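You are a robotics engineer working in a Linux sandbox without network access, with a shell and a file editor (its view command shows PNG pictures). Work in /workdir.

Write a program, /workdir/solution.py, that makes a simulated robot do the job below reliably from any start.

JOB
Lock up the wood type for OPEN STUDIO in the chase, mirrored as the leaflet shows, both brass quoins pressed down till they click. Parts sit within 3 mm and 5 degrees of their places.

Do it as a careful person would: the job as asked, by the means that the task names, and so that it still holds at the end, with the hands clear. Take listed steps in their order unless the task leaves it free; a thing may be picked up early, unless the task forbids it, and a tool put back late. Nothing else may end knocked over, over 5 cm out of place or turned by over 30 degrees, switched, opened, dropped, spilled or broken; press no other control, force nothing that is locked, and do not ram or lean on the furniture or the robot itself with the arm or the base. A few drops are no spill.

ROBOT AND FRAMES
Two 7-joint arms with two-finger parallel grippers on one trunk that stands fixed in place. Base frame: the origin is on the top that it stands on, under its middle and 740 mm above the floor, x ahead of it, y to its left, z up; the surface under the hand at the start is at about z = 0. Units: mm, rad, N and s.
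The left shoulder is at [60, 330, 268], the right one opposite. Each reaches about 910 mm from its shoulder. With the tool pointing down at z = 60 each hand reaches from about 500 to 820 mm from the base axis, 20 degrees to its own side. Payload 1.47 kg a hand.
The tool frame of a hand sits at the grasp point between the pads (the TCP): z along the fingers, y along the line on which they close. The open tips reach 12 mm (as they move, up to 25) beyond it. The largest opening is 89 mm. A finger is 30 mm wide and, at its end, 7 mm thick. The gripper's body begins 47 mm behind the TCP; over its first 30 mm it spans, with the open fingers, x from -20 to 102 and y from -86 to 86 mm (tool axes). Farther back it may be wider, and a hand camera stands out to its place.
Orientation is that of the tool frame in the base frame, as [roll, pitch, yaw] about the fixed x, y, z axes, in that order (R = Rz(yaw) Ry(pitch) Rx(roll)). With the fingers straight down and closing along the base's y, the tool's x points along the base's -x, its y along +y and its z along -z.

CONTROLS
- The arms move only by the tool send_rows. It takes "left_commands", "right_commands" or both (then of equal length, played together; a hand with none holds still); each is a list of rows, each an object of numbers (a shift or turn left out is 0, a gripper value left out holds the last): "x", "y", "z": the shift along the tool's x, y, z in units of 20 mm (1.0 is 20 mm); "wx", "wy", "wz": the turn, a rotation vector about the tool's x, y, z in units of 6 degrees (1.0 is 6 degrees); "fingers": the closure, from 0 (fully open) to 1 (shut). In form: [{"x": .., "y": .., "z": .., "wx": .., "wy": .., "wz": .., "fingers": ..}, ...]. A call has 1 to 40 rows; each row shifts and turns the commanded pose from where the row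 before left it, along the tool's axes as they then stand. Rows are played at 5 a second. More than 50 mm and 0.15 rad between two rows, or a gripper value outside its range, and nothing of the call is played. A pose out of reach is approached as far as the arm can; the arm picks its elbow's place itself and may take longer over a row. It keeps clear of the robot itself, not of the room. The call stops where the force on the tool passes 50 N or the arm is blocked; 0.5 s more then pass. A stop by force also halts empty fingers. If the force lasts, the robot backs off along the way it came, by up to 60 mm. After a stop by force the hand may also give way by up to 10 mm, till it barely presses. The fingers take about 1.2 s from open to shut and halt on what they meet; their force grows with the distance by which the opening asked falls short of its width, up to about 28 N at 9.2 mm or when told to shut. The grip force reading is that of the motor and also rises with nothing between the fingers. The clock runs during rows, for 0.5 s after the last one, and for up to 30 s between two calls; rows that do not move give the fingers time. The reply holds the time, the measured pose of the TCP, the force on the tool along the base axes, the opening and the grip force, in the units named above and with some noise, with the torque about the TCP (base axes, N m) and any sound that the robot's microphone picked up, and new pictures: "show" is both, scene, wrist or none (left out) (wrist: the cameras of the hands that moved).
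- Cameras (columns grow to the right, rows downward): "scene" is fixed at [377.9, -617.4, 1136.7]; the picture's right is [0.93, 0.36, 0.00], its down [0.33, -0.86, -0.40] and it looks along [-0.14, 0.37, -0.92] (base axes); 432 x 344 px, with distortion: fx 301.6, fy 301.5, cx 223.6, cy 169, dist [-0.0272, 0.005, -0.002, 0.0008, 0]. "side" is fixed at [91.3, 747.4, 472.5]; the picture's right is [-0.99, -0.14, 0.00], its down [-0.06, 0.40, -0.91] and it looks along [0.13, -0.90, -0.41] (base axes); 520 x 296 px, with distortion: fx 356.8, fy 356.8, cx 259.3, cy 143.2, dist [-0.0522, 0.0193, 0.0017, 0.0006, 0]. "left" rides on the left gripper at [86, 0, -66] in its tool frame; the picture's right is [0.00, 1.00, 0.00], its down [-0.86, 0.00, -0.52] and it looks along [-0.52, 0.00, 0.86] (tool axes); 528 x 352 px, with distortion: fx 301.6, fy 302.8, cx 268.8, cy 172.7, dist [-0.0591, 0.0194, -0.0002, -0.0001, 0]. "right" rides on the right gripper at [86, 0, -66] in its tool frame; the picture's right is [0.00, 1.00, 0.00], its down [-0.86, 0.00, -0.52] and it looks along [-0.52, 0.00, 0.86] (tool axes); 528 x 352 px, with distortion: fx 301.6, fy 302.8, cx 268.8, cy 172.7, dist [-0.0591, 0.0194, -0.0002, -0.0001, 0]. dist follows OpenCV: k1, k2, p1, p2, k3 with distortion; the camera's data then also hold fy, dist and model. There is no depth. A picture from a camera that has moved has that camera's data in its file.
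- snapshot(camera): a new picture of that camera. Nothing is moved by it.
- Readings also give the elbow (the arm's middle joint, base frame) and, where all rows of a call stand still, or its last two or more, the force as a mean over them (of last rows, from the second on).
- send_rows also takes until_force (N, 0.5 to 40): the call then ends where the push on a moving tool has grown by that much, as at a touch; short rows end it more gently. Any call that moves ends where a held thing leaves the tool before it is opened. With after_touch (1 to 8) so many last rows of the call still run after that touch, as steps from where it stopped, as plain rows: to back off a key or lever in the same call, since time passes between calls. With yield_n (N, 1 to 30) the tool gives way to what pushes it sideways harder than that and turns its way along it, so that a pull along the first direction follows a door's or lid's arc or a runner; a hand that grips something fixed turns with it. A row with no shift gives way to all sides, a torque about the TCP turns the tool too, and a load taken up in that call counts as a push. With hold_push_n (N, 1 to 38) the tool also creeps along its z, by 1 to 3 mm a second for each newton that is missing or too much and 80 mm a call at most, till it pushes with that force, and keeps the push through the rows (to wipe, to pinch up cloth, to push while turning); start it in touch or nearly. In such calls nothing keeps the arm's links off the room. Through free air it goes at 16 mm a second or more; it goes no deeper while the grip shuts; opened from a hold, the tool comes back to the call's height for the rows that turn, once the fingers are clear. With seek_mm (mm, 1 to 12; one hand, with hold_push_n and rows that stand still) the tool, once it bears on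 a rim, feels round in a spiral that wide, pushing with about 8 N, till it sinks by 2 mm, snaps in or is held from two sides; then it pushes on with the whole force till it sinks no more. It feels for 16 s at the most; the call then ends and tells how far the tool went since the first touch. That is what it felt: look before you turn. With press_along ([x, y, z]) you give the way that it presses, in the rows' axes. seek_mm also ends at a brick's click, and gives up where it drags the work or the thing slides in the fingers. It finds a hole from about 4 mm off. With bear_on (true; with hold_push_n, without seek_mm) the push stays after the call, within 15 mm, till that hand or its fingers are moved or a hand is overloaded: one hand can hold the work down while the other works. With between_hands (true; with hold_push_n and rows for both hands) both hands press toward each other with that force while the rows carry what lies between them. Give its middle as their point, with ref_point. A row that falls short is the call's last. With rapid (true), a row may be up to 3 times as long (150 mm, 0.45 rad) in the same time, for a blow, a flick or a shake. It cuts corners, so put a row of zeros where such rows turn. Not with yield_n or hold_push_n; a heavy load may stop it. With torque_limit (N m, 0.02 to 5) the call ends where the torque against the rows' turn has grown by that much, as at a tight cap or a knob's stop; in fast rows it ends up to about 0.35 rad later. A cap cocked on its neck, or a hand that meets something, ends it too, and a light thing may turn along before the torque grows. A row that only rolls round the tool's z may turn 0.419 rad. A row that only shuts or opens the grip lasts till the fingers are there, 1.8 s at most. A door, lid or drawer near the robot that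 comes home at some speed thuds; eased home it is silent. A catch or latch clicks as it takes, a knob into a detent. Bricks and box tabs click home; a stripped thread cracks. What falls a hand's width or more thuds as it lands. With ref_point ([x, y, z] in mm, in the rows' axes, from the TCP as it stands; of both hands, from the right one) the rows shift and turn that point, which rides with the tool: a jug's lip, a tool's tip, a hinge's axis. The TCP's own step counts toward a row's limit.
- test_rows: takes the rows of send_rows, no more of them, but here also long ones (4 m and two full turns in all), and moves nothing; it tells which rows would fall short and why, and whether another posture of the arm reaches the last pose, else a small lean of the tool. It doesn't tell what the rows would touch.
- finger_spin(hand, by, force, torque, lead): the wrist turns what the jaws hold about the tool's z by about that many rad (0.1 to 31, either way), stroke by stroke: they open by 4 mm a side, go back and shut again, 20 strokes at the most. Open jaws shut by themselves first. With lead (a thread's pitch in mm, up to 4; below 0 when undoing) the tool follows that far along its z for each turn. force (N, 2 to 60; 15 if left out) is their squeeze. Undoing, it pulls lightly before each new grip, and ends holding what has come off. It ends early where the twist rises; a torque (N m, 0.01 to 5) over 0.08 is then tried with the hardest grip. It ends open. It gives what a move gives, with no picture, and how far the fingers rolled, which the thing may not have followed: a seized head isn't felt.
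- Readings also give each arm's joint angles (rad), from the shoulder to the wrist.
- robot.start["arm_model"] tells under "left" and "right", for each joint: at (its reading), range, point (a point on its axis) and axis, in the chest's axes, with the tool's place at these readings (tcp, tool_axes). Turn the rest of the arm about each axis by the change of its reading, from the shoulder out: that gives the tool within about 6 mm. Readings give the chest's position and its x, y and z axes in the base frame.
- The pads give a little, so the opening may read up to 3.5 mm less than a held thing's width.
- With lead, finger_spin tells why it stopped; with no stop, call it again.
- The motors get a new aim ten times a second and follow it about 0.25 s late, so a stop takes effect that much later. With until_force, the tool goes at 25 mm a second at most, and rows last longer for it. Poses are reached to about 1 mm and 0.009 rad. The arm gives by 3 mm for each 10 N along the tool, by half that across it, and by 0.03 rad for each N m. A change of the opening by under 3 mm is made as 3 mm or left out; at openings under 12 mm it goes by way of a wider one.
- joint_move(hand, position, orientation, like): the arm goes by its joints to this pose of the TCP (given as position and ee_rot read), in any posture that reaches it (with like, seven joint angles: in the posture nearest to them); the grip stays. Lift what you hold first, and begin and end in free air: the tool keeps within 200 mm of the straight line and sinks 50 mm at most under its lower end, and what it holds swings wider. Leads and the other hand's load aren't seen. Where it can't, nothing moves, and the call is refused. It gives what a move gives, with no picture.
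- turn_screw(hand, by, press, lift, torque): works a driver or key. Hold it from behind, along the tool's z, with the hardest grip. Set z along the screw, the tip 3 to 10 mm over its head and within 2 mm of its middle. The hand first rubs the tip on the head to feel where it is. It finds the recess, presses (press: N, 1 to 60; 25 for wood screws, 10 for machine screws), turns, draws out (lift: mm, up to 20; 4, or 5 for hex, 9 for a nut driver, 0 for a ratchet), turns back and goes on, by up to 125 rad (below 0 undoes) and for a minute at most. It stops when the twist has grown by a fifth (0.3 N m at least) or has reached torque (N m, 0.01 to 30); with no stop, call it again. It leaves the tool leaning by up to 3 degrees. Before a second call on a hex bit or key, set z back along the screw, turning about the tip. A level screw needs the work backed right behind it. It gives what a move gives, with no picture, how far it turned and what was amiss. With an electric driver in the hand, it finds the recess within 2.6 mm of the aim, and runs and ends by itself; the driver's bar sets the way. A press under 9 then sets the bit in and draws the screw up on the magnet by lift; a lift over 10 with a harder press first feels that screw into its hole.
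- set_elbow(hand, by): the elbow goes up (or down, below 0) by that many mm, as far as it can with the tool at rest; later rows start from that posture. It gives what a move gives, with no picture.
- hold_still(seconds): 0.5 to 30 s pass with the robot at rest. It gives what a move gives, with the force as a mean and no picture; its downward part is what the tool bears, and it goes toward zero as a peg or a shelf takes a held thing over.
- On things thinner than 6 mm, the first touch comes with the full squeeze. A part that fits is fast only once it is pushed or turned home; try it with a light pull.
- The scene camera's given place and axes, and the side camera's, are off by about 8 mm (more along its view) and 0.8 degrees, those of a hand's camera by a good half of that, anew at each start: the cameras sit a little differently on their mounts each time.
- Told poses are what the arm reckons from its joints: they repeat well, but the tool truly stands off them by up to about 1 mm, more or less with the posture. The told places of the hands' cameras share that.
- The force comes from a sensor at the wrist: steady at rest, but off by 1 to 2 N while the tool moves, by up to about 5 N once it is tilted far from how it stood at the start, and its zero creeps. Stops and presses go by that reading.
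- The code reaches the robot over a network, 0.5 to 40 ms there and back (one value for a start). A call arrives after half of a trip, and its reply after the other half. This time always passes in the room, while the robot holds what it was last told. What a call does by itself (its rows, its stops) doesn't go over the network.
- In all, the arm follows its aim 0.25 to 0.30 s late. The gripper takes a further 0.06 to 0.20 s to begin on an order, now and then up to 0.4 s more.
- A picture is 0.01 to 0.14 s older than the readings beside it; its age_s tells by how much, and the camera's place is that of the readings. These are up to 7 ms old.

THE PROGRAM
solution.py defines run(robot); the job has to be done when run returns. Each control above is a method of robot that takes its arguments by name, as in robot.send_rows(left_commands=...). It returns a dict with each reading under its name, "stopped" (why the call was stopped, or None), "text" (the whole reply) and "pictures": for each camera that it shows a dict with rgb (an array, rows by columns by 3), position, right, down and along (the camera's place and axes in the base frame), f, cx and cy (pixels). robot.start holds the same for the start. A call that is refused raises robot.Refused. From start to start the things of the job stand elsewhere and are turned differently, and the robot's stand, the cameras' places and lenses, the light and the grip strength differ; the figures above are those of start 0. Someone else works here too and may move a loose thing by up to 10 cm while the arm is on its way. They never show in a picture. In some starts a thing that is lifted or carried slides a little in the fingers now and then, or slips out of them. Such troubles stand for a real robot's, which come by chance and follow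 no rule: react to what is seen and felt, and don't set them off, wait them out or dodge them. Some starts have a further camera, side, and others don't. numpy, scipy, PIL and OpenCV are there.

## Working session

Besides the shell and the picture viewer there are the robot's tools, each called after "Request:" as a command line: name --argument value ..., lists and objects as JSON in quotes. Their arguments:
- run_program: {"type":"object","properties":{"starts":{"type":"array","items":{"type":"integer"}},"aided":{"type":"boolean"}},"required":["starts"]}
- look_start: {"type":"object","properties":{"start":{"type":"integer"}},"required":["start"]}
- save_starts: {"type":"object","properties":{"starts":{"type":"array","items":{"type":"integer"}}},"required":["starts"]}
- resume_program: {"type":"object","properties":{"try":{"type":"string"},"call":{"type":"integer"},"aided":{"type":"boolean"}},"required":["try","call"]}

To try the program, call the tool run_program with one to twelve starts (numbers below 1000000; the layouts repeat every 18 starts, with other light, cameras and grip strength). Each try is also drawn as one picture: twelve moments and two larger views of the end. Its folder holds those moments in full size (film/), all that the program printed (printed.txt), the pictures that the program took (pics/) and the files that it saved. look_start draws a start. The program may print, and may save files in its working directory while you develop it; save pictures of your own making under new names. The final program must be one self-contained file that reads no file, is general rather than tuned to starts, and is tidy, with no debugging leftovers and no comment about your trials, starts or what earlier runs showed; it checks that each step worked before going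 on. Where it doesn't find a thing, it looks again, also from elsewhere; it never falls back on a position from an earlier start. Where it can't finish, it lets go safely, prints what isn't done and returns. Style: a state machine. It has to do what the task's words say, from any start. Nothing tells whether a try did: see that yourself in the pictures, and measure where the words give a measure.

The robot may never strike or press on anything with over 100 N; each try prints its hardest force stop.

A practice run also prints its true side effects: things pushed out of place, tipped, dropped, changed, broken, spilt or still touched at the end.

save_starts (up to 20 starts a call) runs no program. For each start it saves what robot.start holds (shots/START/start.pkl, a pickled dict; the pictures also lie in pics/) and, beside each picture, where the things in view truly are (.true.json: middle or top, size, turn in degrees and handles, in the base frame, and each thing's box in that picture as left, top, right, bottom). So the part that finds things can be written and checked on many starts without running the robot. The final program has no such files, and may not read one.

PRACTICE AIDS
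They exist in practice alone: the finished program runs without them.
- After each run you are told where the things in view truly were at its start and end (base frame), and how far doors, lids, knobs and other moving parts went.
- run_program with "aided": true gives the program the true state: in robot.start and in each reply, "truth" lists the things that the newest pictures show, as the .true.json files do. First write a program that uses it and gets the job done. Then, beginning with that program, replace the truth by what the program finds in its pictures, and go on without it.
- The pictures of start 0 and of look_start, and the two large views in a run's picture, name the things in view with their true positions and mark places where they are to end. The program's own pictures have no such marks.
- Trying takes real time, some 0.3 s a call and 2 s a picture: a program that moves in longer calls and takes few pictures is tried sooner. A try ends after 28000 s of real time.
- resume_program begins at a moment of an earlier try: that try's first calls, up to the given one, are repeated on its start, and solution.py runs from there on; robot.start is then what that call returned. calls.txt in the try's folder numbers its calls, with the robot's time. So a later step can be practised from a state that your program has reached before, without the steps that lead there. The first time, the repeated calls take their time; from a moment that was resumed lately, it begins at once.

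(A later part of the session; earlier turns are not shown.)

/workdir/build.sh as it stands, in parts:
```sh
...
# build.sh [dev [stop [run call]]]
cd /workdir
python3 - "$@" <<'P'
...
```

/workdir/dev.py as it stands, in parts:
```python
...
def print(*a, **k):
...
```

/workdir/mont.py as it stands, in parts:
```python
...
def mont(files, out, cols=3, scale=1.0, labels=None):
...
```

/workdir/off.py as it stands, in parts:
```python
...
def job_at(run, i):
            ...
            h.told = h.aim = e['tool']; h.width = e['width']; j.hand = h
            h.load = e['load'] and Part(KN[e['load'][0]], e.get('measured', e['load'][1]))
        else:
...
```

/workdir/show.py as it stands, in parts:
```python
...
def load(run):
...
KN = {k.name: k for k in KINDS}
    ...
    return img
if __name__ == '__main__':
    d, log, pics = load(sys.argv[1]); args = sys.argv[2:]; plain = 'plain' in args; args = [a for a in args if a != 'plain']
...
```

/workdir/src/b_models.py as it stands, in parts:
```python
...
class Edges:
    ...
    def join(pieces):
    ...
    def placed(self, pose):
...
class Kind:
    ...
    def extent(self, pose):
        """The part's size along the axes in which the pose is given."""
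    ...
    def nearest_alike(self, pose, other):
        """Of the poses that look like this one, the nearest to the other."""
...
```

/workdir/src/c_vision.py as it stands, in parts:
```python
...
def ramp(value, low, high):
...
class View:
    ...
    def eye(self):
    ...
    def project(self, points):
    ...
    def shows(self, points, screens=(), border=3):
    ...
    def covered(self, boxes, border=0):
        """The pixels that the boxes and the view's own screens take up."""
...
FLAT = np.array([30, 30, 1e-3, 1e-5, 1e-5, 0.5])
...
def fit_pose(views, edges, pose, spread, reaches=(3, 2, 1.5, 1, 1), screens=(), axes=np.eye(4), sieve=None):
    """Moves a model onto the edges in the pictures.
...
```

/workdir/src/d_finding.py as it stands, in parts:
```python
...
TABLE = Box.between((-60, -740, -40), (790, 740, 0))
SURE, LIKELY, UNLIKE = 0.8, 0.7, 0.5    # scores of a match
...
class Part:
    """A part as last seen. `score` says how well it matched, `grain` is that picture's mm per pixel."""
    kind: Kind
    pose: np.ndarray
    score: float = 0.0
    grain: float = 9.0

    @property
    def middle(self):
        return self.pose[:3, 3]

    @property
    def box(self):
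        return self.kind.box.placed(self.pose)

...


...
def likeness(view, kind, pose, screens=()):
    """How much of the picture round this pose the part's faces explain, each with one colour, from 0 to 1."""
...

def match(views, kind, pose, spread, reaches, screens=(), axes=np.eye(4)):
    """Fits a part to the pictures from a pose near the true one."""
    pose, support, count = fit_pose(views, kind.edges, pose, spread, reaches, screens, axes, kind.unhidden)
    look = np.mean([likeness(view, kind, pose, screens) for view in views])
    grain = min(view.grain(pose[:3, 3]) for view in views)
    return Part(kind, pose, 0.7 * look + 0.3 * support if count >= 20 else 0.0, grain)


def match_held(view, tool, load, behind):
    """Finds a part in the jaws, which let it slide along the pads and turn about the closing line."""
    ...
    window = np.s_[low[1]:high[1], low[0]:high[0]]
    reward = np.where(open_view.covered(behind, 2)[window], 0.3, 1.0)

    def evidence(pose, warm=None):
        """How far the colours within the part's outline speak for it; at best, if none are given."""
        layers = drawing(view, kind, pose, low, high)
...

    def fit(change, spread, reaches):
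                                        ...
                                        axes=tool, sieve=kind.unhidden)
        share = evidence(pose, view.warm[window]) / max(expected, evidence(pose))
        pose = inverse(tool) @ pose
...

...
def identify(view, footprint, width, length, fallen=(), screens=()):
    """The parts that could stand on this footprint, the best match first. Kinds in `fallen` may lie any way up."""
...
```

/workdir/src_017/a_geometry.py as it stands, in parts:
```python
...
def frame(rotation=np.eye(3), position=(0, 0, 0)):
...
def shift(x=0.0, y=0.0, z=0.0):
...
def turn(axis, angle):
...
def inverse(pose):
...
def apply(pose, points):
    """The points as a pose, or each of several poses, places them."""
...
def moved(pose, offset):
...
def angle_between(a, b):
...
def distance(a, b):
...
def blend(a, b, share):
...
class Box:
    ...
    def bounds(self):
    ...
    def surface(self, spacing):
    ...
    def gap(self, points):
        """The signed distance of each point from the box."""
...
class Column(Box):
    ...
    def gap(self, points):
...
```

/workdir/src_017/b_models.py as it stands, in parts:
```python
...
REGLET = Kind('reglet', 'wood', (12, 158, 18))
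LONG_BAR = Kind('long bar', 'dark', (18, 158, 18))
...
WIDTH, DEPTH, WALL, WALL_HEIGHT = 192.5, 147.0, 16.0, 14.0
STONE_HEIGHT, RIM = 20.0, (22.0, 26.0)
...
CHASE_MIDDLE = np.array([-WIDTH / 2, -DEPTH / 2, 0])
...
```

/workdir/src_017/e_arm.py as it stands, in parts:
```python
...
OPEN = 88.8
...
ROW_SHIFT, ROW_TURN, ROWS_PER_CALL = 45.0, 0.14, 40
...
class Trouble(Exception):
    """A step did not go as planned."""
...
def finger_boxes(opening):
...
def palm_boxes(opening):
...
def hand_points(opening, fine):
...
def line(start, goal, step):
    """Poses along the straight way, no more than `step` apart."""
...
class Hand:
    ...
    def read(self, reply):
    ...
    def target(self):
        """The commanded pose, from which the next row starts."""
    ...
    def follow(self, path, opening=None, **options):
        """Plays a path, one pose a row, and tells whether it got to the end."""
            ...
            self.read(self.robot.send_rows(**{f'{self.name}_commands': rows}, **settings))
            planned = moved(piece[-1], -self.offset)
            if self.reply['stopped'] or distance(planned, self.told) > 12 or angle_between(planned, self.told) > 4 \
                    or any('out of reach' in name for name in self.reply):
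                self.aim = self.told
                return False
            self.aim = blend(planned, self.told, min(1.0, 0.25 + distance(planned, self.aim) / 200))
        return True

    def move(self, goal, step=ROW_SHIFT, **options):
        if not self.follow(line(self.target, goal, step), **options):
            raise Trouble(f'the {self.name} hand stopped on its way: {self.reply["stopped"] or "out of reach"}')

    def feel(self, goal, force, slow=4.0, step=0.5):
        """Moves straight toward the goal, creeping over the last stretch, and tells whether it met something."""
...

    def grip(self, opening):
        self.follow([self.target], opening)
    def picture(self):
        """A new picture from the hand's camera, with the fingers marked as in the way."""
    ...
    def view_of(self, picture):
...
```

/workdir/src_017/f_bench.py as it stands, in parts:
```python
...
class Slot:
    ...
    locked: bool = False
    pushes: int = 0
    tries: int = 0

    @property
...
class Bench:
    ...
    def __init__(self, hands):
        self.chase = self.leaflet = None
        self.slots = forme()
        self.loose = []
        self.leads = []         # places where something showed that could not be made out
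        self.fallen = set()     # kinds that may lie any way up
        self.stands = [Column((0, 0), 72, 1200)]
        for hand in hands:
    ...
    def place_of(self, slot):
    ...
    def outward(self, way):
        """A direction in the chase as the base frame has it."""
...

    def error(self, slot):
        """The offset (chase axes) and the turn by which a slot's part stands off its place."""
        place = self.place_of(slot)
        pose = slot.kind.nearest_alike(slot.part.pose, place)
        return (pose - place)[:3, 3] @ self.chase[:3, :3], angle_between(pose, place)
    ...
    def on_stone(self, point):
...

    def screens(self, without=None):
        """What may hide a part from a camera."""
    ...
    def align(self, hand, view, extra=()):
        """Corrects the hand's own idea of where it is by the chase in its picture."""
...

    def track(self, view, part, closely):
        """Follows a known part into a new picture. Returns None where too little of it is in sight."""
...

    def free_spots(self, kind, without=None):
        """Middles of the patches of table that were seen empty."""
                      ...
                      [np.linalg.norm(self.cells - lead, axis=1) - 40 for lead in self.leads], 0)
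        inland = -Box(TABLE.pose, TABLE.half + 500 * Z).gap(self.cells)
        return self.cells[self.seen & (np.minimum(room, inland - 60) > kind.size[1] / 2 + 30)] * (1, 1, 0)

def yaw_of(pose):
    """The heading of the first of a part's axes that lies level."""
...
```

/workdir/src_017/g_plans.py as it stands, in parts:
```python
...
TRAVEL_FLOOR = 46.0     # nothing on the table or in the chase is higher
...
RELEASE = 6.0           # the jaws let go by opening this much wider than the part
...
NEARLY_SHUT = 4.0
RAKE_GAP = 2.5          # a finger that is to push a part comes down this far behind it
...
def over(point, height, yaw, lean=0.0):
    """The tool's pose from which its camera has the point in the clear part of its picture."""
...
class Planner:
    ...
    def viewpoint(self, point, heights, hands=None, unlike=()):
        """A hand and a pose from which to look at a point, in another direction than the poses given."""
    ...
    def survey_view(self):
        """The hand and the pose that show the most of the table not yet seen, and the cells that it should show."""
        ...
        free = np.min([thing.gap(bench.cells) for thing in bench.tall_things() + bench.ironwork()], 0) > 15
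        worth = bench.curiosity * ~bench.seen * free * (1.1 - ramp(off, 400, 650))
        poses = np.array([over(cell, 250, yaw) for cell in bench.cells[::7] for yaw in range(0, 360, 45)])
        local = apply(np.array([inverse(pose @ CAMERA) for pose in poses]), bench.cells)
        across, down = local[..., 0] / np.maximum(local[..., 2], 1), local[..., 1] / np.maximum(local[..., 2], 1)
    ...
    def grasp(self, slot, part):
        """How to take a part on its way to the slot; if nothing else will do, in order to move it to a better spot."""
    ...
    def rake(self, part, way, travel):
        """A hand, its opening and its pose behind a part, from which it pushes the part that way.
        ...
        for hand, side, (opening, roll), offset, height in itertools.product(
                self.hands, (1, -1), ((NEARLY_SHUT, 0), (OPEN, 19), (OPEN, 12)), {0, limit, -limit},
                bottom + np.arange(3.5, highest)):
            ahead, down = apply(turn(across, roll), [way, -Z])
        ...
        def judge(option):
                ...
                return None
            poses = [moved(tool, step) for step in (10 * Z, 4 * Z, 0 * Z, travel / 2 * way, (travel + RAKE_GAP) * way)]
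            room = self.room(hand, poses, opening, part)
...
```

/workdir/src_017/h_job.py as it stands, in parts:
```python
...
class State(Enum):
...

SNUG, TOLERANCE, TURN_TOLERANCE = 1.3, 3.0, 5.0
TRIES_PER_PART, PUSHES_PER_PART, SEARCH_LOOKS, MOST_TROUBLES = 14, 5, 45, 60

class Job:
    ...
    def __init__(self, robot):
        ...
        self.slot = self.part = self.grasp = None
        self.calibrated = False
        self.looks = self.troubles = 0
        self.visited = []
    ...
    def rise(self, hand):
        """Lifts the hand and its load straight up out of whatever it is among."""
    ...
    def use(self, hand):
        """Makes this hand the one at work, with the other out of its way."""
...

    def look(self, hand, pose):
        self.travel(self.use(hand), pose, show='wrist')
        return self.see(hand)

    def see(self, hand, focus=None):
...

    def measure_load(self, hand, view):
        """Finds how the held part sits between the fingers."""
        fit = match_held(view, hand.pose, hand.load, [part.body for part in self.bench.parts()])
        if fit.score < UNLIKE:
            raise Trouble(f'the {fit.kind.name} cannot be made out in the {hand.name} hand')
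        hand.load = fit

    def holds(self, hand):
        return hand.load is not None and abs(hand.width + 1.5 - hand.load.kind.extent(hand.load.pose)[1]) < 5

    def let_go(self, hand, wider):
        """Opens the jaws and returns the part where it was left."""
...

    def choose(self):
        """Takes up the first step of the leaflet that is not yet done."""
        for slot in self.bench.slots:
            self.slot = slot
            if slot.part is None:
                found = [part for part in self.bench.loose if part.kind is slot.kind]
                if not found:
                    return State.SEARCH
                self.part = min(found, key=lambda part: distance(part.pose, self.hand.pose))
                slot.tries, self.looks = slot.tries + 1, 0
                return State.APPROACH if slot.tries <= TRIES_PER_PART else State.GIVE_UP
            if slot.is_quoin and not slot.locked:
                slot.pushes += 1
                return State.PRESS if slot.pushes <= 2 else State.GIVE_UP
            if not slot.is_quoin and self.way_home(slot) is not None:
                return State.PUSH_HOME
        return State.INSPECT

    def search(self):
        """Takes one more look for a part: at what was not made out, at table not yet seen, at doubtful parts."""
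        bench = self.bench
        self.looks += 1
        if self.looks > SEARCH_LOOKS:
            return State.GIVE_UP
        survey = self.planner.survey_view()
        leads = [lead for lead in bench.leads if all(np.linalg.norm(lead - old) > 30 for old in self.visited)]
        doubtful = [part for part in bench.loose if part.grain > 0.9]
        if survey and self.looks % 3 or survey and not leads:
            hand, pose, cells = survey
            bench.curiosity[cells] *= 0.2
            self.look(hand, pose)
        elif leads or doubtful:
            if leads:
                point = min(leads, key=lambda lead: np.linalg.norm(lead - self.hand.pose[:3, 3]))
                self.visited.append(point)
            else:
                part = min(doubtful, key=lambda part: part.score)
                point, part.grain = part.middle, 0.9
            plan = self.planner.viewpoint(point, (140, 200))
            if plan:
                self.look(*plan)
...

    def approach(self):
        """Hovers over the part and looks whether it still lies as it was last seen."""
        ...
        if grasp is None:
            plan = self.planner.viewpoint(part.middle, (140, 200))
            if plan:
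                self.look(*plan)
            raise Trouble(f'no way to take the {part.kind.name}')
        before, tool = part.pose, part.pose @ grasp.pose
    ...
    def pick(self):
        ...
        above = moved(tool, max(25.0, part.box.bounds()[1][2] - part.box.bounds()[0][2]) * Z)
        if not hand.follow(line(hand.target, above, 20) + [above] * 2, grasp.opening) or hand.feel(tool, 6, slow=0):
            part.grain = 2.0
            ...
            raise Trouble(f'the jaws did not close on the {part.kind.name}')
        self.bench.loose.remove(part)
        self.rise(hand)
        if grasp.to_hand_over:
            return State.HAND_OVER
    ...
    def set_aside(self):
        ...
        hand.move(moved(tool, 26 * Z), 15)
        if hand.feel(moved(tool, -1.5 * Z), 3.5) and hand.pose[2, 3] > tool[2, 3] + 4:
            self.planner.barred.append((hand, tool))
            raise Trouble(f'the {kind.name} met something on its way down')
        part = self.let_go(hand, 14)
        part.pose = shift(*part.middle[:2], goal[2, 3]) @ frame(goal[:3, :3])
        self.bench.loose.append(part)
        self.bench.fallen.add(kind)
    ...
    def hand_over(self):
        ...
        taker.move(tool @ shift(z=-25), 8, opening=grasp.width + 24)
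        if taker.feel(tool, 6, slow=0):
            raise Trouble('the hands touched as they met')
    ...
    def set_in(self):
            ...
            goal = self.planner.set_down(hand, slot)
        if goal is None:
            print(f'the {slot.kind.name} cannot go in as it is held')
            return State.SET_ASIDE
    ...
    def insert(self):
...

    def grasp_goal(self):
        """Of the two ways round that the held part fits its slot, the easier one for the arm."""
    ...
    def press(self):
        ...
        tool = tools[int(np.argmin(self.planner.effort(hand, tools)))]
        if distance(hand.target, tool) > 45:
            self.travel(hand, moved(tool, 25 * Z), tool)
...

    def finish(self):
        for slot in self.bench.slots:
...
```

```bash
cd /workdir && cat > sub.py <<'E'
def sub(f,a,b,n=1):
    f='/workdir/src/'+f; t=open(f).read(); assert t.count(a)>=1,(f,a); assert n==0 or t.count(a)==n,(f,a,t.count(a)); open(f,'w').write(t.replace(a,b))
def between(f,a,b,new):
    """replace from the start of a up to (not including) b"""
    f='/workdir/src/'+f; t=open(f).read(); i=t.index(a); k=t.index(b,i+1) if b else len(t); open(f,'w').write(t[:i]+new+t[k:])
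E
python3 - <<'E'
from sub import *
sub('d_finding.py','''    """A part as last seen. `score` says how well it matched, `grain` is that picture's mm per pixel."""
    kind: Kind
    pose: np.ndarray
    score: float = 0.0
    grain: float = 9.0
''','''    """A part as last seen. `score` says how well it matched, `grain` is that picture's mm per pixel."""
    kind: Kind
    pose: np.ndarray
    score: float = 0.0
    grain: float = 9.0
    whole: bool = False     # none of it was hidden

    @property
    def doubt(self):
        """How easily it may have been taken for another part."""
        return self.grain + 2 * (not self.whole)
''')
sub('d_finding.py','''def match(views, kind, pose, spread, reaches, screens=(), axes=np.eye(4)):
    """Fits a part to the pictures from a pose near the true one."""
    pose, support, count = fit_pose(views, kind.edges, pose, spread, reaches, screens, axes, kind.unhidden)
    look = np.mean([likeness(view, kind, pose, screens) for view in views])
    grain = min(view.grain(pose[:3, 3]) for view in views)
    return Part(kind, pose, 0.7 * look + 0.3 * support if count >= 20 else 0.0, grain)
''','''def in_sight(view, kind, pose, screens, rim):
    """The share of a part's top, widened by a rim, that the picture shows."""
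    points = Box(pose, kind.size / 2 + rim * (np.abs(pose[2, :3]) < 0.7)).surface(7)
    return view.shows(points[(points - pose[:3, 3]) @ pose[:3, :3] @ pose[2, :3].round() >
                             abs(pose[2, :3].round()) @ kind.size / 2 - 1], screens).mean()


def match(views, kind, pose, spread, reaches, screens=(), axes=np.eye(4)):
    """Fits a part to the pictures from a pose near the true one."""
    pose, support, count = fit_pose(views, kind.edges, pose, spread, reaches, screens, axes, kind.unhidden)
    look = np.mean([likeness(view, kind, pose, screens) for view in views])
    return Part(kind, pose, 0.7 * look + 0.3 * support if count >= 20 else 0.0,
                min(view.grain(pose[:3, 3]) for view in views),
                any(in_sight(view, kind, pose, screens, 4) > 0.97 for view in views))
''')
sub('d_finding.py','''        share = evidence(pose, view.warm[window]) / max(expected, evidence(pose))''','''        share = evidence(pose, tinge) / max(expected, evidence(pose))''')
sub('d_finding.py','''    reward = np.where(open_view.covered(behind, 2)[window], 0.3, 1.0)
''','''    reward = np.where(open_view.covered(behind, 2)[window], 0.3, 1.0)
    # The hand's shadow and the glare on brass leave little colour.
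    tinge = view.warm[window] if kind.glyph else ramp(view.chroma[window].sum(2), 0, 0.16) * (1 - view.red[window])
''')
E
python3 - <<'E'
import sys; sys.path.insert(0,'/workdir')
from sub import *
sub('d_finding.py','''    points = Box(pose, kind.size / 2 + rim * (np.abs(pose[2, :3]) < 0.7)).surface(7)
    return view.shows(points[(points - pose[:3, 3]) @ pose[:3, :3] @ pose[2, :3].round() >
                             abs(pose[2, :3].round()) @ kind.size / 2 - 1], screens).mean()
''','''    up = np.abs(pose[2, :3]) == np.abs(pose[2, :3]).max()
    top = Box(pose @ shift(*up * np.sign(pose[2, :3]) * kind.size / 2), ~up * (kind.size / 2 + rim))
    return view.shows(top.surface(7), screens).mean()
''')
between('f_bench.py','    def track(self','    def free_spots','''    def track(self, view, part, starts=(), possible=lambda fit: True):
        """Follows a known part into a new picture, from its last pose or else from other starts.

        Returns None where too little of it is in sight.
        """
        kind, screens = part.kind, self.screens(without=part)
        if in_sight(view, kind, part.pose, screens, -2) < 0.6 or view.grain(part.middle) > 1.9:
            return None
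        reach = max(2.0, (1.5 + 2 * part.grain) / view.grain(part.middle))
        best = Part(kind, part.pose)
        for start in [part.pose, *starts]:
            fit = match([view], kind, start, FLAT, (reach, 0.7 * reach, 0.5 * reach, 1.5, 1), screens)
            if possible(fit) and fit.score - 0.003 * distance(fit.pose, part.pose) > best.score:
                best = fit
            if kind.glyph and best.score > SURE:
                break
        return best

    def observe(self, view, focus=None):
        """Brings the loose parts up to date from a picture. The part in focus is made out anew."""
        for part in list(self.loose):
            around = itertools.product((-4, 0, 4), repeat=2) if part is focus else ()
            fit = self.track(view, part, [shift(x, y) @ part.pose for x, y in around if x or y])
            if fit is None:
                continue
            if fit.score > UNLIKE and (part is focus or fit.doubt < 0.8 * part.doubt):
                fit = self.review(view, part, fit)
            if fit.score < (LIKELY if part is focus else UNLIKE):
                self.lose(part)
            elif part is focus or fit.score > LIKELY and \\
                    (fit.doubt < part.doubt or distance(fit.pose, part.pose) > 3 + 3 * fit.doubt):
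                vars(part).update(vars(fit))
        self.discover(view)
        self.leads = [lead for lead in self.leads if all(part.box.gap(lead) > 8 for part in self.parts())]
        corners = self.cells[:, None] + 35 * np.array([X, Y, -X, -Y])
        clear = view.shows(self.cells, self.screens()[:6]) & view.shows(corners).all(1)
        self.seen |= clear & (view.grain(self.cells) < 1.6)

    def review(self, view, part, fit):
        """The best account of what lies where a part was tracked to, be it another part or a longer one."""
        screens, ground = self.screens(without=part), fit.box.bounds()[0][2]
        width, length, _ = fit.kind.extent(turn(Z, -yaw_of(fit.pose)) @ fit.pose)
        footprint = shift(*fit.middle[:2], ground) @ turn(Z, yaw_of(fit.pose))
        for larger, *size, whole in self.footprints(view, ground, part):
            if whole and size[1] > max(width, length) + 10 and distance(larger, footprint) < size[1] / 3:
                options = identify(view, larger, *size, self.fallen, screens)
                if options and options[0].score > LIKELY:
                    return options[0]
        return max([fit] + identify(view, footprint, width, length, self.fallen, screens), key=lambda one: one.score)

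    def footprints(self, view, ground, without=None):
        """The footprints on the table or on the stone that nothing known accounts for."""
        parts = [part.body for part in self.parts() if part is not without]
        raised = ground > STONE_HEIGHT / 2
        screens = self.screens()[:len(self.screens()) - len(self.parts()) - raised]
        return [(footprint, width, length, whole)
                for footprint, width, length, whole in footprints(view, ground, view.covered(screens + parts, 3), screens)
                if view.grain(footprint[:3, 3]) < 1.9 and width > 6 and length < 260
                and self.nearby(footprint[:3, 3]) and self.on_stone(footprint[:3, 3]) == raised]

    def discover(self, view):
        """Adds the parts that show in a picture for the first time."""
        for ground in (0.0, STONE_HEIGHT) if self.astray() else (0.0,):
            for footprint, width, length, whole in self.footprints(view, ground):
                screens = self.screens(without=Part(REGLET, footprint))
                options = identify(view, footprint, width, length, self.fallen, screens)
                if options and options[0].score > (LIKELY if whole else SURE):
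                    self.loose.append(options[0])
                elif all(np.linalg.norm(lead - footprint[:3, 3]) > 40 for lead in self.leads):
                    self.leads.append(footprint[:3, 3] + 8 * Z)

    def surplus(self, kind):
        """How many more parts of a kind are known than the forme needs."""
        held = [hand.load for hand in self.hands if hand.load]
        return sum(part.kind is kind for part in self.parts() + held) - sum(slot.kind is kind for slot in self.slots)

    def astray(self):
        """The kinds of which a part has fallen and is not yet found."""
        return [kind for kind in self.fallen if self.surplus(kind) < 0]

    def lose(self, part):
        """Forgets where a part is and wants its surroundings looked at again."""
        self.loose = [other for other in self.loose if other is not part]
        for slot in self.slots:
            if slot.part is part:
                slot.part, slot.locked = None, False
        near = np.linalg.norm((self.cells - part.middle)[:, :2], axis=1) < 150
        self.seen &= ~near
        self.curiosity[near] = 8

    def settle(self, slot):
        """Takes a slot's part back to where it bears on its neighbours, if it seems to be beyond that."""
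        beyond = np.maximum(self.error(slot)[0], 0) * (1, 1, 0)
        slot.part.pose = moved(slot.part.pose, -self.outward(beyond))

    def check_forme(self, view, focus=None):
        """Brings the parts in the chase up to date from a picture. Tells whether it showed the one in focus."""
        shown = False
        for slot in self.slots:
            if slot.part is None or not (slot is focus or slot.kind.glyph):
                continue
            place = slot.kind.nearest_alike(self.place_of(slot), slot.part.pose)
            gaps = itertools.product((0, 4, 9, 15), (0, 4)) if slot is focus else [(0, 0)]
            fit = self.track(view, slot.part, [moved(place, -self.outward(a * slot.toward + b * slot.along)) for a, b in gaps],
                             lambda one: ((one.pose - place)[:3, 3] @ self.chase[:3, :2]).max() < 2)
            if fit and fit.grain < 1.0 and fit.score > (LIKELY if slot.kind.glyph else UNLIKE):
                vars(slot.part).update(vars(fit))
                self.settle(slot)
                shown |= slot is focus
        return shown

''')
sub('f_bench.py','''        self.chase = self.leaflet = None
''','''        self.hands = hands
        self.chase = self.leaflet = None
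''')
sub('f_bench.py','''    def screens(self, without=None):''','''    def nearby(self, points):
        """Whether points lie on the piece of the table that belongs to the job."""
        return (np.linalg.norm(points - apply(self.chase, CHASE_MIDDLE), axis=-1) < 630) & (TABLE.gap(points * (1, 1, 0) - 30 * Z) < -9)

    def screens(self, without=None):''')
sub('f_bench.py','''        inland = -Box(TABLE.pose, TABLE.half + 500 * Z).gap(self.cells)
        return self.cells[self.seen & (np.minimum(room, inland - 60) > kind.size[1] / 2 + 30)] * (1, 1, 0)''',
'''        reach = kind.size[1] / 2 + 30
        inland = self.nearby(self.cells[:, None] + (reach + 60) * np.array([X, Y, -X, -Y])).all(1)
        return self.cells[self.seen & inland & (room > reach)] * (1, 1, 0)''')
E
grep -n "TABLE" src/*.py
```

```text
src/d_finding.py:3:TABLE = Box.between((-60, -740, -40), (790, 740, 0))
src/d_finding.py:156:    low = np.maximum(np.maximum(rim.min(0), view.eye[:2] - 500), TABLE.corners().min(0)[:2])
src/d_finding.py:157:    high = np.minimum(np.minimum(rim.max(0), view.eye[:2] + 500), TABLE.corners().max(0)[:2])
src/d_finding.py:211:            if abs(length - WIDTH) > 25 or not 8 < width < 40 or TABLE.gap(np.array([*centre, 0])) > 0:
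src/f_bench.py:57:        low, high = TABLE.bounds()
src/f_bench.py:91:        return (np.linalg.norm(points - apply(self.chase, CHASE_MIDDLE), axis=-1) < 630) & (TABLE.gap(points * (1, 1, 0) - 30 * Z) < -9)
src/f_bench.py:103:        ground = Box(TABLE.pose, TABLE.half + (900, 900, 0))
```

```bash
cd /workdir && python3 - <<'E'
from sub import *
sub('d_finding.py','TABLE = Box.between((-60, -740, -40), (790, 740, 0))','TABLE = Box.between((-30, -870, -40), (770, 870, 0))')
sub('f_bench.py','''        return (np.linalg.norm(points - apply(self.chase, CHASE_MIDDLE), axis=-1) < 630) & (TABLE.gap(points * (1, 1, 0) - 30 * Z) < -9)''',
'''        off = np.linalg.norm(points - apply(self.chase, CHASE_MIDDLE), axis=-1)
        return (off < 630) & (TABLE.gap(points * (1, 1, 0) - Z) < 0)''')
sub('f_bench.py','''    pushes: int = 0
    tries: int = 0
''','''    owed: tuple = ()    # the ways in which it is still to be pushed, however it looks
    pushes: int = 0
    tries: int = 0
''')
sub('f_bench.py','''    def settle(self, slot):''','''    def fill(self, slot, part):
        """Notes that a part stands in its slot or only a push away from it."""
        self.loose = [other for other in self.loose if other is not part]
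        slot.part, slot.pushes = part, 0
        slot.owed = dict(wood=(slot.toward,), dark=(slot.along, slot.toward), brass=())[slot.kind.stuff]
        self.settle(slot)

    def within_a_push(self, slot, part):
        offset, angle = self.error(slot, part)
        farthest = (2, 2) if slot.is_quoin else (40, 25)
        return angle < 12 and abs(offset[2]) < 2 and \\
            all(-3 < -offset @ way < most for way, most in zip((slot.toward, slot.along), farthest))

    def settle(self, slot):''')
sub('f_bench.py','''    def error(self, slot):
        """The offset (chase axes) and the turn by which a slot's part stands off its place."""
        place = self.place_of(slot)
        pose = slot.kind.nearest_alike(slot.part.pose, place)''','''    def error(self, slot, part=None):
        """The offset (chase axes) and the turn by which a part, by default its own, stands off a slot."""
        place = self.place_of(slot)
        pose = slot.kind.nearest_alike((part or slot.part).pose, place)''')
# ---- arm
between('e_arm.py',"            planned = moved(piece[-1], -self.offset)","    def move(self","""            planned = moved(piece[-1], -self.offset)
            if self.reply['stopped'] or any('out of reach' in name for name in self.reply):
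                self.aim = self.told
                return False
            if distance(planned, self.told) > 12 or angle_between(planned, self.told) > 4:
                self.aim = planned
                return False
            self.aim = blend(planned, self.told, min(1.0, 0.25 + distance(planned, self.aim) / 200))
        return True

""")
between('e_arm.py',"    def feel(self","    def grip(self",'''    def feel(self, goal, way, force, beyond=0.0, slow=0.0, step=0.5):
        """Goes that way to the goal and `beyond` it till it meets something, creeping over the last stretch.

        Returns how far short of the goal it ended. An early stop may be noise, so it has to come twice.
        """
        end, short, path = moved(goal, beyond * way), np.inf, []
        while True:
            start = path[-1] if path else self.target
            brake = blend(start, end, max(0.0, 1 - slow / max(distance(start, end), 1e-3)))
            self.follow(path + line(start, brake, 5) + line(brake, end, step), until_force=force)
            before, short = short, (goal - self.pose)[:3, 3] @ way
            if short < 1.5 or before - short < 1.2 or 'as was asked' not in (self.reply['stopped'] or ''):
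                return short
            path = line(self.target, moved(self.target, min(4.0, short + beyond) * way), 0.6)

''')
# ---- plans
sub('g_plans.py',"worth = bench.curiosity * ~bench.seen * free * (1.1 - ramp(off, 400, 650))","worth = bench.curiosity * ~bench.seen * free * bench.nearby(bench.cells) * (1.1 - ramp(off, 400, 650))")
sub('g_plans.py',"poses = np.array([over(cell, 250, yaw) for cell in bench.cells[::7] for yaw in range(0, 360, 45)])",
"poses = np.array([over(cell, 250, yaw) for cell in bench.cells[::7] for yaw in range(0, 360, 45)])\n        poses = poses[poses[:, 0, 3] > 40]")
sub('g_plans.py',"((NEARLY_SHUT, 0), (OPEN, 19), (OPEN, 12)), {0, limit, -limit},","((NEARLY_SHUT, 0), (OPEN, 19), (OPEN, 12)),\n                {0, limit, -limit, 1.5 * limit, -1.5 * limit},")
sub('g_plans.py',"travel / 2 * way, (travel + RAKE_GAP) * way)]","travel / 2 * way, (travel + 1) * way)]")
# ---- job
between('h_job.py',"    def measure_load(self","    def holds(self",'''    def measure_load(self, hand, view):
        """Finds how the held part sits between the fingers."""
        fit = match_held(view, hand.pose, hand.load, [part.body for part in self.bench.parts()])
        hand.load = fit if fit.score > 0.8 * UNLIKE else Part(fit.kind, hand.load.pose)

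    def examine(self, slot):
        """Looks at a slot's part from above and tells whether it could be made out."""
        plan = self.planner.viewpoint(slot.part.middle, (120, 160), unlike=[self.hand.pose])
        return plan is not None and self.bench.check_forme(self.look(*plan), slot)

''')
sub('h_job.py','''    def look(self, hand, pose):
        self.travel(self.use(hand), pose, show='wrist')
        return self.see(hand)
''','''    def look(self, hand, pose, focus=None):
        self.travel(self.use(hand), pose, show='wrist')
        return self.see(hand, focus)

    def look_at(self, point, focus=None):
        plan = self.planner.viewpoint(point, (140, 200), unlike=[self.hand.pose] * bool(focus))
        if plan:
            self.look(*plan, focus)
''')
between('h_job.py',"    def choose(self","    def approach(self",'''    def choose(self):
        """Takes up the first step of the leaflet that is not yet done."""
        bench = self.bench
        for slot in bench.slots:
            self.slot = slot
            found = [part for part in bench.loose if part.kind is slot.kind]
            for part in found:
                if slot.part is None and bench.within_a_push(slot, part):
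                    bench.fill(slot, part)
            if slot.part is None:
                if slot.is_quoin and not self.inspected:
                    return State.INSPECT
                if not found:
                    return State.SEARCH
                self.part = min(found, key=lambda part: distance(part.pose, self.hand.pose))
                slot.tries, self.looks, self.visited = slot.tries + 1, 0, []
                return State.APPROACH if slot.tries <= TRIES_PER_PART else State.GIVE_UP
            if slot.is_quoin and not slot.locked and slot.pushes < PRESSES:
                return State.PRESS
            if not slot.is_quoin and self.way_home(slot) is not None:
                return State.PUSH_HOME
        return State.FINISH if self.inspected else State.INSPECT

    def search(self):
        """Takes one more look for a part: at others that may be it, at what was not made out, at unseen table."""
        bench, kind = self.bench, self.slot.kind
        self.looks += 1
        if self.looks > SEARCH_LOOKS:
            return State.GIVE_UP

        def nearest_new(points):
            points = [point for point in points if all(np.linalg.norm(point - old) > 30 for old in self.visited)]
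            return min(points, key=lambda point: np.linalg.norm(point - self.hand.pose[:3, 3]), default=None)

        alike = [part for part in bench.loose if part.kind.stuff == kind.stuff]
        survey = self.planner.survey_view()
        point = nearest_new(bench.mishaps + [part.middle for part in bench.loose if bench.surplus(part.kind) > 0])
        if point is None and (self.looks % 3 == 0 or not survey):
            point = nearest_new(bench.leads + [part.middle for part in alike if not part.whole])
        if point is None and not survey:
            point = nearest_new([part.middle for part in bench.loose])
        if point is not None:
            self.visited.append(point)
            bench.mishaps = [other for other in bench.mishaps if other is not point]
            self.look_at(point, next((part for part in bench.loose if part.box.gap(point) < 0), None))
        elif survey:
            hand, pose, cells = survey
            bench.curiosity[cells] *= 0.2
            self.look(hand, pose)
        else:
            bench.seen[:], bench.curiosity[:], self.visited = False, 1, []
            bench.fallen.add(kind)
        return State.CHOOSE

''')
sub('f_bench.py',"        self.fallen = set()     # kinds that may lie any way up\n","        self.mishaps = []       # places where a part fell\n        self.fallen = set()     # kinds that may lie any way up\n")
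sub('h_job.py','''            plan = self.planner.viewpoint(part.middle, (140, 200))
            if plan:
                self.look(*plan)
            raise Trouble(f'no way to take''','''            self.look_at(part.middle, part)
            raise Trouble(f'no way to take''')
sub('h_job.py',"        self.calibrated = False\n        self.looks = self.troubles = 0","        self.calibrated = self.inspected = False\n        self.looks = self.bumps = self.troubles = 0")
sub('h_job.py',"TRIES_PER_PART, PUSHES_PER_PART, SEARCH_LOOKS, MOST_TROUBLES = 14, 5, 45, 60","TRIES_PER_PART, PUSHES_PER_PART, PRESSES, SEARCH_LOOKS, MOST_TROUBLES = 14, 7, 3, 60, 60")
sub('h_job.py','''        if not hand.follow(line(hand.target, above, 20) + [above] * 2, grasp.opening) or hand.feel(tool, 6, slow=0):''',
'''        if not hand.follow(line(hand.target, above, 20) + [above] * 2, grasp.opening) or hand.feel(tool, -Z, 6) > 2:''')
sub('h_job.py','''        self.bench.loose.remove(part)
        self.rise(hand)''','''        self.bench.loose.remove(part)
        self.bumps = 0
        self.rise(hand)''')
sub('h_job.py','''        if hand.feel(moved(tool, -1.5 * Z), 3.5) and hand.pose[2, 3] > tool[2, 3] + 4:
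            self.planner.barred.append((hand, tool))
            raise Trouble(f'the {kind.name} met something on its way down')
        part = self.let_go(hand, 14)
        part.pose = shift(*part.middle[:2], goal[2, 3]) @ frame(goal[:3, :3])
        self.bench.loose.append(part)''','''        if hand.feel(tool, -Z, 3.5, beyond=1.5, slow=4) > 4 and self.bumps < 2 or not self.holds(hand):
            self.bumps += 1
            self.planner.barred.append((hand, tool))
            raise Trouble(f'the {kind.name} met something on its way down')
        part = self.let_go(hand, 14)
        part.pose = shift(*part.middle[:2], goal[2, 3]) @ frame(goal[:3, :3])
        self.bench.loose.append(part)''')
sub('h_job.py',"        if taker.feel(tool, 6, slow=0):","        if taker.feel(tool, tool[:3, 2], 6) > 2.5:")
between('h_job.py',"        if goal is None:\n            print(f'the {slot.kind.name} cannot go in as it is held')","    def grasp_goal",'''        if goal is None or hand.load.score < UNLIKE and slot.tries < 3:
            raise Trouble(f'the {slot.kind.name} cannot go in as it is held')
        tool = goal @ inverse(hand.load.pose)
        if distance(tool, hand.pose) > 55:
            return State.SET_IN
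        hand.move(moved(tool, (bench.place_of(slot)[2, 3] + 27 - goal[2, 3]) * Z), 10)
        if hand.feel(tool, -Z, 5, slow=3, step=1) > 2.5 or not self.holds(hand):
            raise Trouble(f'the {slot.kind.name} met something on its way down')
        along = bench.outward(slot.along)
        if slot.kind.stuff == 'wood':
            way = (bench.place_of(slot) - goal)[:3, 3] @ along
            hand.feel(moved(hand.target, way * along), along, 2.5, beyond=4, slow=way + 4)
        part = self.let_go(hand, RELEASE)
        part.pose = shift(*part.middle[:2], bench.place_of(slot)[2, 3]) @ frame(goal[:3, :3])
        bench.fill(slot, part)
        if slot.kind.stuff == 'wood':
            hand.follow([moved(hand.target, -2.5 * along)] * 2)
        return State.PUSH_HOME

    def way_home(self, slot):
        """The direction (chase axes) in which the slot's part has yet to be pushed, or None."""
        offset, angle = self.bench.error(slot)
        ways = [way for way in (slot.toward, slot.along) if -offset @ way > SNUG + 0.2 * slot.pushes]
        ways = [*slot.owed, *ways] + [slot.toward] * (angle > 2.5)
        return ways[0] if ways and slot.pushes < PUSHES_PER_PART else None

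    def push_home(self):
        """Pushes the part with one fingertip till it bears on its neighbour, and looks how it stands."""
        slot, bench = self.slot, self.bench
        inward = self.way_home(slot)
        way, travel = bench.outward(inward), max(0.0, -bench.error(slot)[0] @ inward)
        slot.pushes, self.inspected = slot.pushes + 1, False
        pushed = slot.part
        for later in bench.slots[bench.slots.index(slot) + 1:]:
            behind = pushed.middle - way * (abs(way @ pushed.kind.extent(pushed.pose)) / 2 + 6)
            if later.part and later.part.box.gap(behind) < 1:
                pushed = later.part
        plan = self.planner.rake(pushed, way, travel)
        if plan is None:
            slot.owed = slot.owed[1:]
            self.examine(slot)
            raise Trouble(f'no room to push the {slot.kind.name} home')
        hand, opening, tool = plan
        top = TRAVEL_FLOOR + 12 - apply(tool, hand_points(round(opening), False))[:, 2].min()
        self.travel(self.use(hand), moved(tool, top * Z), tool, opening)
        hand.move(moved(tool, (top - 11) * Z), 6)
        if hand.feel(tool, -Z, 5) > 2:
            pushed.pose = moved(pushed.pose, -2 * way)
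            self.examine(slot)
            raise Trouble(f'the finger met something behind the {slot.kind.name}')
        play = 0 if opening == OPEN else opening
        stroke = RAKE_GAP + travel + play / 2
        short = hand.feel(moved(tool, stroke * way), way, 4, beyond=5 + play / 2, slow=8 + play, step=0.6)
        pushed.pose, slot.owed = moved(pushed.pose, np.clip(travel - short, 0, travel) * way), slot.owed[1:]
        clear = moved(hand.target, -min(4.5 + play, stroke - short) * way)
        lifted = moved(clear, 25 * Z)
        end = moved(lifted, 75 * Z + (slot.part.middle - lifted[:3, 3]) * (1, 1, 0))
        hand.follow([clear, clear] + line(clear, lifted, 13))
        hand.follow(line(lifted, end, 25) + [end] * 3, OPEN, show='wrist')
        felt_home = abs(short) < 2.5 and not slot.kind.glyph
        if not (bench.check_forme(self.see(hand), slot) or felt_home or self.examine(slot) or self.examine(slot)):
            bench.drop(slot.part)
            raise Trouble(f'the {slot.kind.name} does not stand where it was pushed')
        return State.CHOOSE

    def insert(self):
        """Lowers the quoin between its lugs, trying a little to either side where it catches."""
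        hand, slot, bench = self.hand, self.slot, self.bench
        place = slot.kind.nearest_alike(bench.place_of(slot), self.grasp_goal())
        tool = place @ inverse(hand.load.pose)
        self.travel(hand, moved(tool, 38 * Z), moved(tool, 5 * Z), show='wrist')
        self.see(hand)
        tool = place @ inverse(hand.load.pose)
        tips = apply(tool, hand_points(round(hand.width), True))[:, 2].min() - STONE_HEIGHT
        lift = max(1.0, LONG_BAR.size[2] + 1.5 - tips)
        if lift > 10 or tool[2, 2] > -0.97 or hand.load.score < UNLIKE and slot.tries < 4:
            raise Trouble(f'the {slot.kind.name} cannot go in as it is held')
        for along, toward in itertools.product((0, 1, -1, 2, -2), (0, -1.3)):
            there = moved(tool, bench.outward(along * slot.along + toward * slot.toward))
            hand.move(moved(there, 21 * Z), 8)
            depth = lift + hand.feel(moved(there, lift * Z), -Z, 4, slow=21, step=0.8)
            if not self.holds(hand):
                raise Trouble(f'the {slot.kind.name} left the fingers')
            if depth < WALL_HEIGHT - 3:
                bench.fill(slot, self.let_go(hand, RELEASE))
                self.rise(hand)
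                return State.PRESS
            hand.move(moved(hand.target, (21 - depth) * Z), 5)
        bar = bench.slots[bench.slots.index(slot) - 2]
        bar.owed, bar.pushes = (bar.toward,), 0
        raise Trouble(f'the {slot.kind.name} does not go between its lugs')

''')
between('h_job.py',"        if distance(hand.target, tool) > 45:","    def finish(self",'''        slot.pushes, self.inspected = slot.pushes + 1, False
        if distance(hand.target, tool) > 45:
            self.travel(hand, moved(tool, 25 * Z), tool)
        hand.grip(0)
        hand.move(moved(tool, 16 * Z), 6)
        hand.follow(line(hand.target, moved(tool, -17 * Z), 0.8)[-ROWS_PER_CALL:], until_force=PRESS_FORCE)
        proud, slot.locked = (hand.pose - tool)[2, 3], 'snap' in hand.reply.get('heard', '')
        slot.part.pose = moved(slot.kind.nearest_alike(place, slot.part.pose), (not slot.locked) * proud * Z)
        hand.move(moved(tool, 30 * Z), 10)
        if proud > 3 and not slot.locked and slot.pushes > 1:
            bench.loose.append(slot.part)
            slot.part = None
            raise Trouble(f'the {slot.kind.name} does not go down')
        return State.CHOOSE

    def inspect(self):
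        """Looks the whole forme over."""
        plan = self.planner.viewpoint(apply(self.bench.chase, CHASE_MIDDLE), (150, 190))
        self.inspected = True
        if plan:
            self.bench.check_forme(self.look(*plan))
        return State.CHOOSE

    def recover(self):
        """Gets the hands clear after a mishap and takes note of a part that has left them."""
        for hand in self.hands:
            hand.follow([hand.target])
            if hand.load and not self.holds(hand):
                self.bench.drop(Part(hand.load.kind, hand.pose @ hand.load.pose))
                hand.load = None
        holder = next((hand for hand in self.hands if hand.load), None)
        for hand in self.hands:
            if holder and hand is not holder and not hand.parked:
                hand.move(hand.target @ shift(z=-50), 20)
            self.rise(hand)
        if not self.calibrated:
            return State.LOCATE if self.bench.leaflet is None else State.CALIBRATE
        if holder:
            self.use(holder)
            self.grasp.rest = None
            return State.SET_ASIDE
        return State.CHOOSE

    def give_up(self):
        """Puts down whatever is held: on a free patch of table, or else straight below."""
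        for hand in self.hands:
            try:
                if hand.load:
                    self.hand = hand
                    self.set_aside()
            except (Trouble, self.robot.Refused):
                if hand.load:
                    hand.feel(moved(hand.target, -hand.target[2, 3] * Z), -Z, 4)
                    self.let_go(hand, 14)
                self.rise(hand)
        return State.FINISH

''')
sub('h_job.py',"SNUG, TOLERANCE, TURN_TOLERANCE = 1.3, 3.0, 5.0","SNUG, TOLERANCE, TURN_TOLERANCE, PRESS_FORCE = 1.3, 3.0, 5.0, 36.0")
sub('f_bench.py',"    def fill(self, slot, part):",'''    def drop(self, part):
        """Notes that a part has fallen or tipped over about here."""
        self.lose(part)
        self.fallen.add(part.kind)
        self.mishaps.append(part.middle * (1, 1, 0) + (10 + STONE_HEIGHT * self.on_stone(part.middle)) * Z)

    def fill(self, slot, part):''')
E
./build.sh dev 0; grep -o "stopped in row[^']*" runs/017_start8/calls.txt | head -2; python3 tr.py 17:5 46 46 t | cut -c1-900; python3 - <<'E'
import pickle
for x in pickle.load(open('/workdir/runs/017_start5/trace.pkl','rb')):
    if x[0]==46: print(x[-1][:400])
E
```

```text
46 left 18 None {'until_force': 2.5} from [406.3  56.3  51.6] goal [406.5  48.3  51.2] err [0.2 5.  0.2] False [0.2, 0.7, 0.2] 50.0 0.054, 0.281, 0.618, 2.32, -0.311, 0.628, 2.477] | left_elbow: [181.1, 292.9, 538.0] | right_position: [210.8, -700.1, 201.3] | right_ee_rot: [-3.136, 0.003, -3.139] | right_contact_force: [0.3, 0.1, 0.3] | right_moment: [-0.03, 0.05, 0.0] | right_width: 88.8 | right_grasp_force: 0.0 | right_joint angles: [-1.155, -0.206, -0.03, 2.342, -0.005, 1.0, 1.958] | right_elbow: [54.9, -323.0, 566.0] | left joints allow a turn about the tool's z of: [6.109, -0.698] | chest position: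 [0.1, 0.2, 268.0] | chest axes: [[1.0, 0.0, 0.0], [0.0, 1.0, 0.0], [0.0, 0.0, 1.0]] | stopped in row 12 (left hand): the force on the tool changed by as much as was asked; the commanded pose now lies on the row's line, as far along as the tool got
clock: 91.6
left_position: [406.7, 53.3, 51.4]
left_ee_rot: [3.14, -0.024, 1.567]
left_contact_force: [0.2, 0.7, 0.2]
left_moment: [0.0, 0.04, 0.02]
left_width: 50.0
left_grasp_force: 27.3
left_joint angles: [0.054, 0.281, 0.618, 2.32, -0.311, 0.628, 2.477]
left_elbow: [181.1, 292.9, 538.0]
right_position: [210.8, -700.1, 201.3]
right_ee_rot: [-3.136, 0.003, -3.139]
right_contact_force: [0.3, 0.1,
```

```bash
cd /workdir && python3 - <<'E'
from sub import *
sub('h_job.py',"hand.follow(line(hand.target, moved(tool, -17 * Z), 0.8)[-ROWS_PER_CALL:], until_force=PRESS_FORCE)","hand.follow(line(hand.target, moved(tool, -17 * Z), 0.9), until_force=PRESS_FORCE)")
E
./build.sh dev 0; cat > replay.py <<'E'
"""replay the perception of a run"""
from off import *
import time
def full_view(j,e,v):
    h=next(h for h in j.hands if h.name==e['hand']); op=e['width']+(2 if e['load'] else 0)
    v.screens=[b.placed(e['tool']) for b in finger_boxes(op)+palm_boxes(op)[:2]]
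    if e['load']: k=KN[e['load'][0]]; v.screens.append(Box(e['tool']@e.get('measured',e['load'][1]),k.box.half+1))
    return h,v
def replay(run):
    d,log,pics=load(run); j,_,_=job_at(run,len(log)-1); b=j.bench; b.loose=[]; b.seen[:]=False; b.fallen=set(); t=time.time()
    for h in j.hands: h.load=None
    said={}
    for i,e in enumerate(log):
        if e['chase'] is None or i<8: continue
        h,v=full_view(j,e,view_of(e,pics[i])); h.offset=np.zeros(3)
        for s,x in zip(b.slots,e['slots']): s.part=x and Part(s.kind,*x)
        if e['load']:
            gone=[p for n,p,_,_ in log[i-1]['loose'] if n==e['load'][0] and not any(distance(p,q)<20 for _,q,_,_ in e['loose'])]
            b.loose=[p for p in b.loose if not any(distance(p.pose,g)<25 for g in gone)]
        before={id(p):(p,p.kind) for p in b.loose}
        b.align(h,v); b.observe(v)
        for p,k in before.values():
            if p not in b.loose: print(' ',i,'lost',k.name,p.middle)
            elif p.kind is not k: print(' ',i,k.name,'->',p.kind.name,p.middle,'%.2f %.2f'%(p.score,p.doubt))
    print(run,'%.0fs'%(time.time()-t),' '.join(f'{p.kind.name}({p.middle[0]:.0f},{p.middle[1]:.0f}):{p.score:.2f}/{p.doubt:.1f}' for p in b.loose),'leads',[np.int32(l[:2]).tolist() for l in b.leads])
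if __name__=='__main__':
    for r in sys.argv[1:]: replay(r)
E
(OMP_NUM_THREADS=1 python3 replay.py 17:4 17:6 17:5 > v/r1.txt 2>&1 &  OMP_NUM_THREADS=1 python3 replay.py 17:7 17:8 17:9 > v/r2.txt 2>&1; wait); cat v/r1.txt v/r2.txt
```

```text
Traceback (most recent call last):
  File "/workdir/replay.py", line 27, in <module>
    for r in sys.argv[1:]: replay(r)
                           ~~~~~~^^^
  File "/workdir/replay.py", line 10, in replay
    d,log,pics=load(run); j,_,_=job_at(run,len(log)-1); b=j.bench; b.loose=[]; b.seen[:]=False; b.fallen=set(); t=time.time()
                                ~~~~~~^^^^^^^^^^^^^^^^
  File "/workdir/off.py", line 12, in job_at
    b.chase, b.leaflet = e['chase'], e['leaflet']; b.seen[:] = e.get('seen', True)
                                                   ~~~~~~^^^
ValueError: could not broadcast input array from shape (1372,) into shape (1508,)
Traceback (most recent call last):
  File "/workdir/replay.py", line 27, in <module>
    for r in sys.argv[1:]: replay(r)
                           ~~~~~~^^^
  File "/workdir/replay.py", line 10, in replay
    d,log,pics=load(run); j,_,_=job_at(run,len(log)-1); b=j.bench; b.loose=[]; b.seen[:]=False; b.fallen=set(); t=time.time()
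                                ~~~~~~^^^^^^^^^^^^^^^^
  File "/workdir/off.py", line 12, in job_at
    b.chase, b.leaflet = e['chase'], e['leaflet']; b.seen[:] = e.get('seen', True)
                                                   ~~~~~~^^^
ValueError: could not broadcast input array from shape (1372,) into shape (1508,)
```

```bash
cd /workdir && sed -i "s/b.seen\[:\] = e.get('seen', True)/b.seen[:] = e['seen'] if len(e.get('seen', ())) == len(b.seen) else True/" off.py; (OMP_NUM_THREADS=1 python3 replay.py 17:4 17:6 17:5 > v/r1.txt 2>&1 &  OMP_NUM_THREADS=1 python3 replay.py 17:7 17:8 17:9 > v/r2.txt 2>&1; wait); cat v/r1.txt v/r2.txt
```

```text
  32 lost D [412.4 263.7  11.5]
  32 lost long quoin [202.7 375.1   7.7]
17:4 19s short quoin(400,-202):0.88/0.9 long quoin(204,375):0.85/0.9 leads [[339, 285], [210, 255], [703, -71], [742, 102], [708, 22]]
17:6 18s long quoin(373,424):0.88/0.7 short bar(431,430):0.78/0.9 short quoin(330,-138):0.88/0.7 long bar(104,-86):0.78/1.2 leads [[702, 223], [636, 35], [660, -186], [486, -151], [617, 121], [721, 136]]
  31 lost short quoin [ 493.7 -211.3    7.7]
  33 lost short quoin [418.1 372.6   7.7]
17:5 18s  leads [[481, 323], [703, 223], [669, -231]]
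  15 O -> D [451.2  13.6  11.5] 0.84 1.31
17:7 14s long quoin(131,-18):0.86/1.3 long bar(524,-431):0.81/0.8 short bar(552,-201):0.71/0.7 D(450,11):0.87/0.7 I(258,-455):0.84/0.8 O(265,241):0.88/0.8 short quoin(74,-532):0.91/1.0 leads [[508, 227], [688, 255], [753, -246]]
  56 short bar -> long bar [ 513.5 -425.5    9. ] 0.77 0.73
17:8 15s  leads [[118, -458], [489, 52], [659, 90]]
  33 lost long bar [ 450.2 -283.8    9. ]
  33 lost U [ 229.9 -282.7   11.5]
17:9 14s long quoin(378,234):0.89/0.7 short quoin(286,-488):0.86/0.7 short bar(503,326):0.84/2.8 leads [[380, -285], [182, -221]]
```

```bash
cd /workdir && cat > t27.py <<'E'
from replay import *
run='17:6'; d,log,pics=load(run); j,_,_=job_at(run,len(log)-1); b=j.bench; ims=[]
for i,e in enumerate(log):
    if i<8: continue
    h,v=full_view(j,e,view_of(e,pics[i]))
    f=[x for x in b.footprints(v,0) if apply(inverse(b.leaflet),x[0][:3,3])[0]>20 and abs(apply(inverse(b.leaflet),x[0][:3,3])[1])<260]
    if f:
        print(i,[(np.int32(x[0][:2,3]).tolist(),round(x[1]),round(x[2])) for x in f]); img=picture(pics[i])['rgb'].copy()
        m=v.covered(b.screens()[:1],3); img[m]=img[m]*(0.6,1,0.6)
        for x in f: cv2.circle(img,tuple(np.int32(v.project(x[0][:3,3]))),6,(255,0,0),2)
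        ims.append(np.ascontiguousarray(img[...,::-1]))
mont(ims[:6],'v/show.png',3,1,list(map(str,range(6))))
E
python3 t27.py
```

```text
13 [([702, 223], 48, 63)]
28 [([636, 35], 24, 50)]
81 [([617, 121], 115, 256)]
88 [([721, 136], 59, 242)]
```

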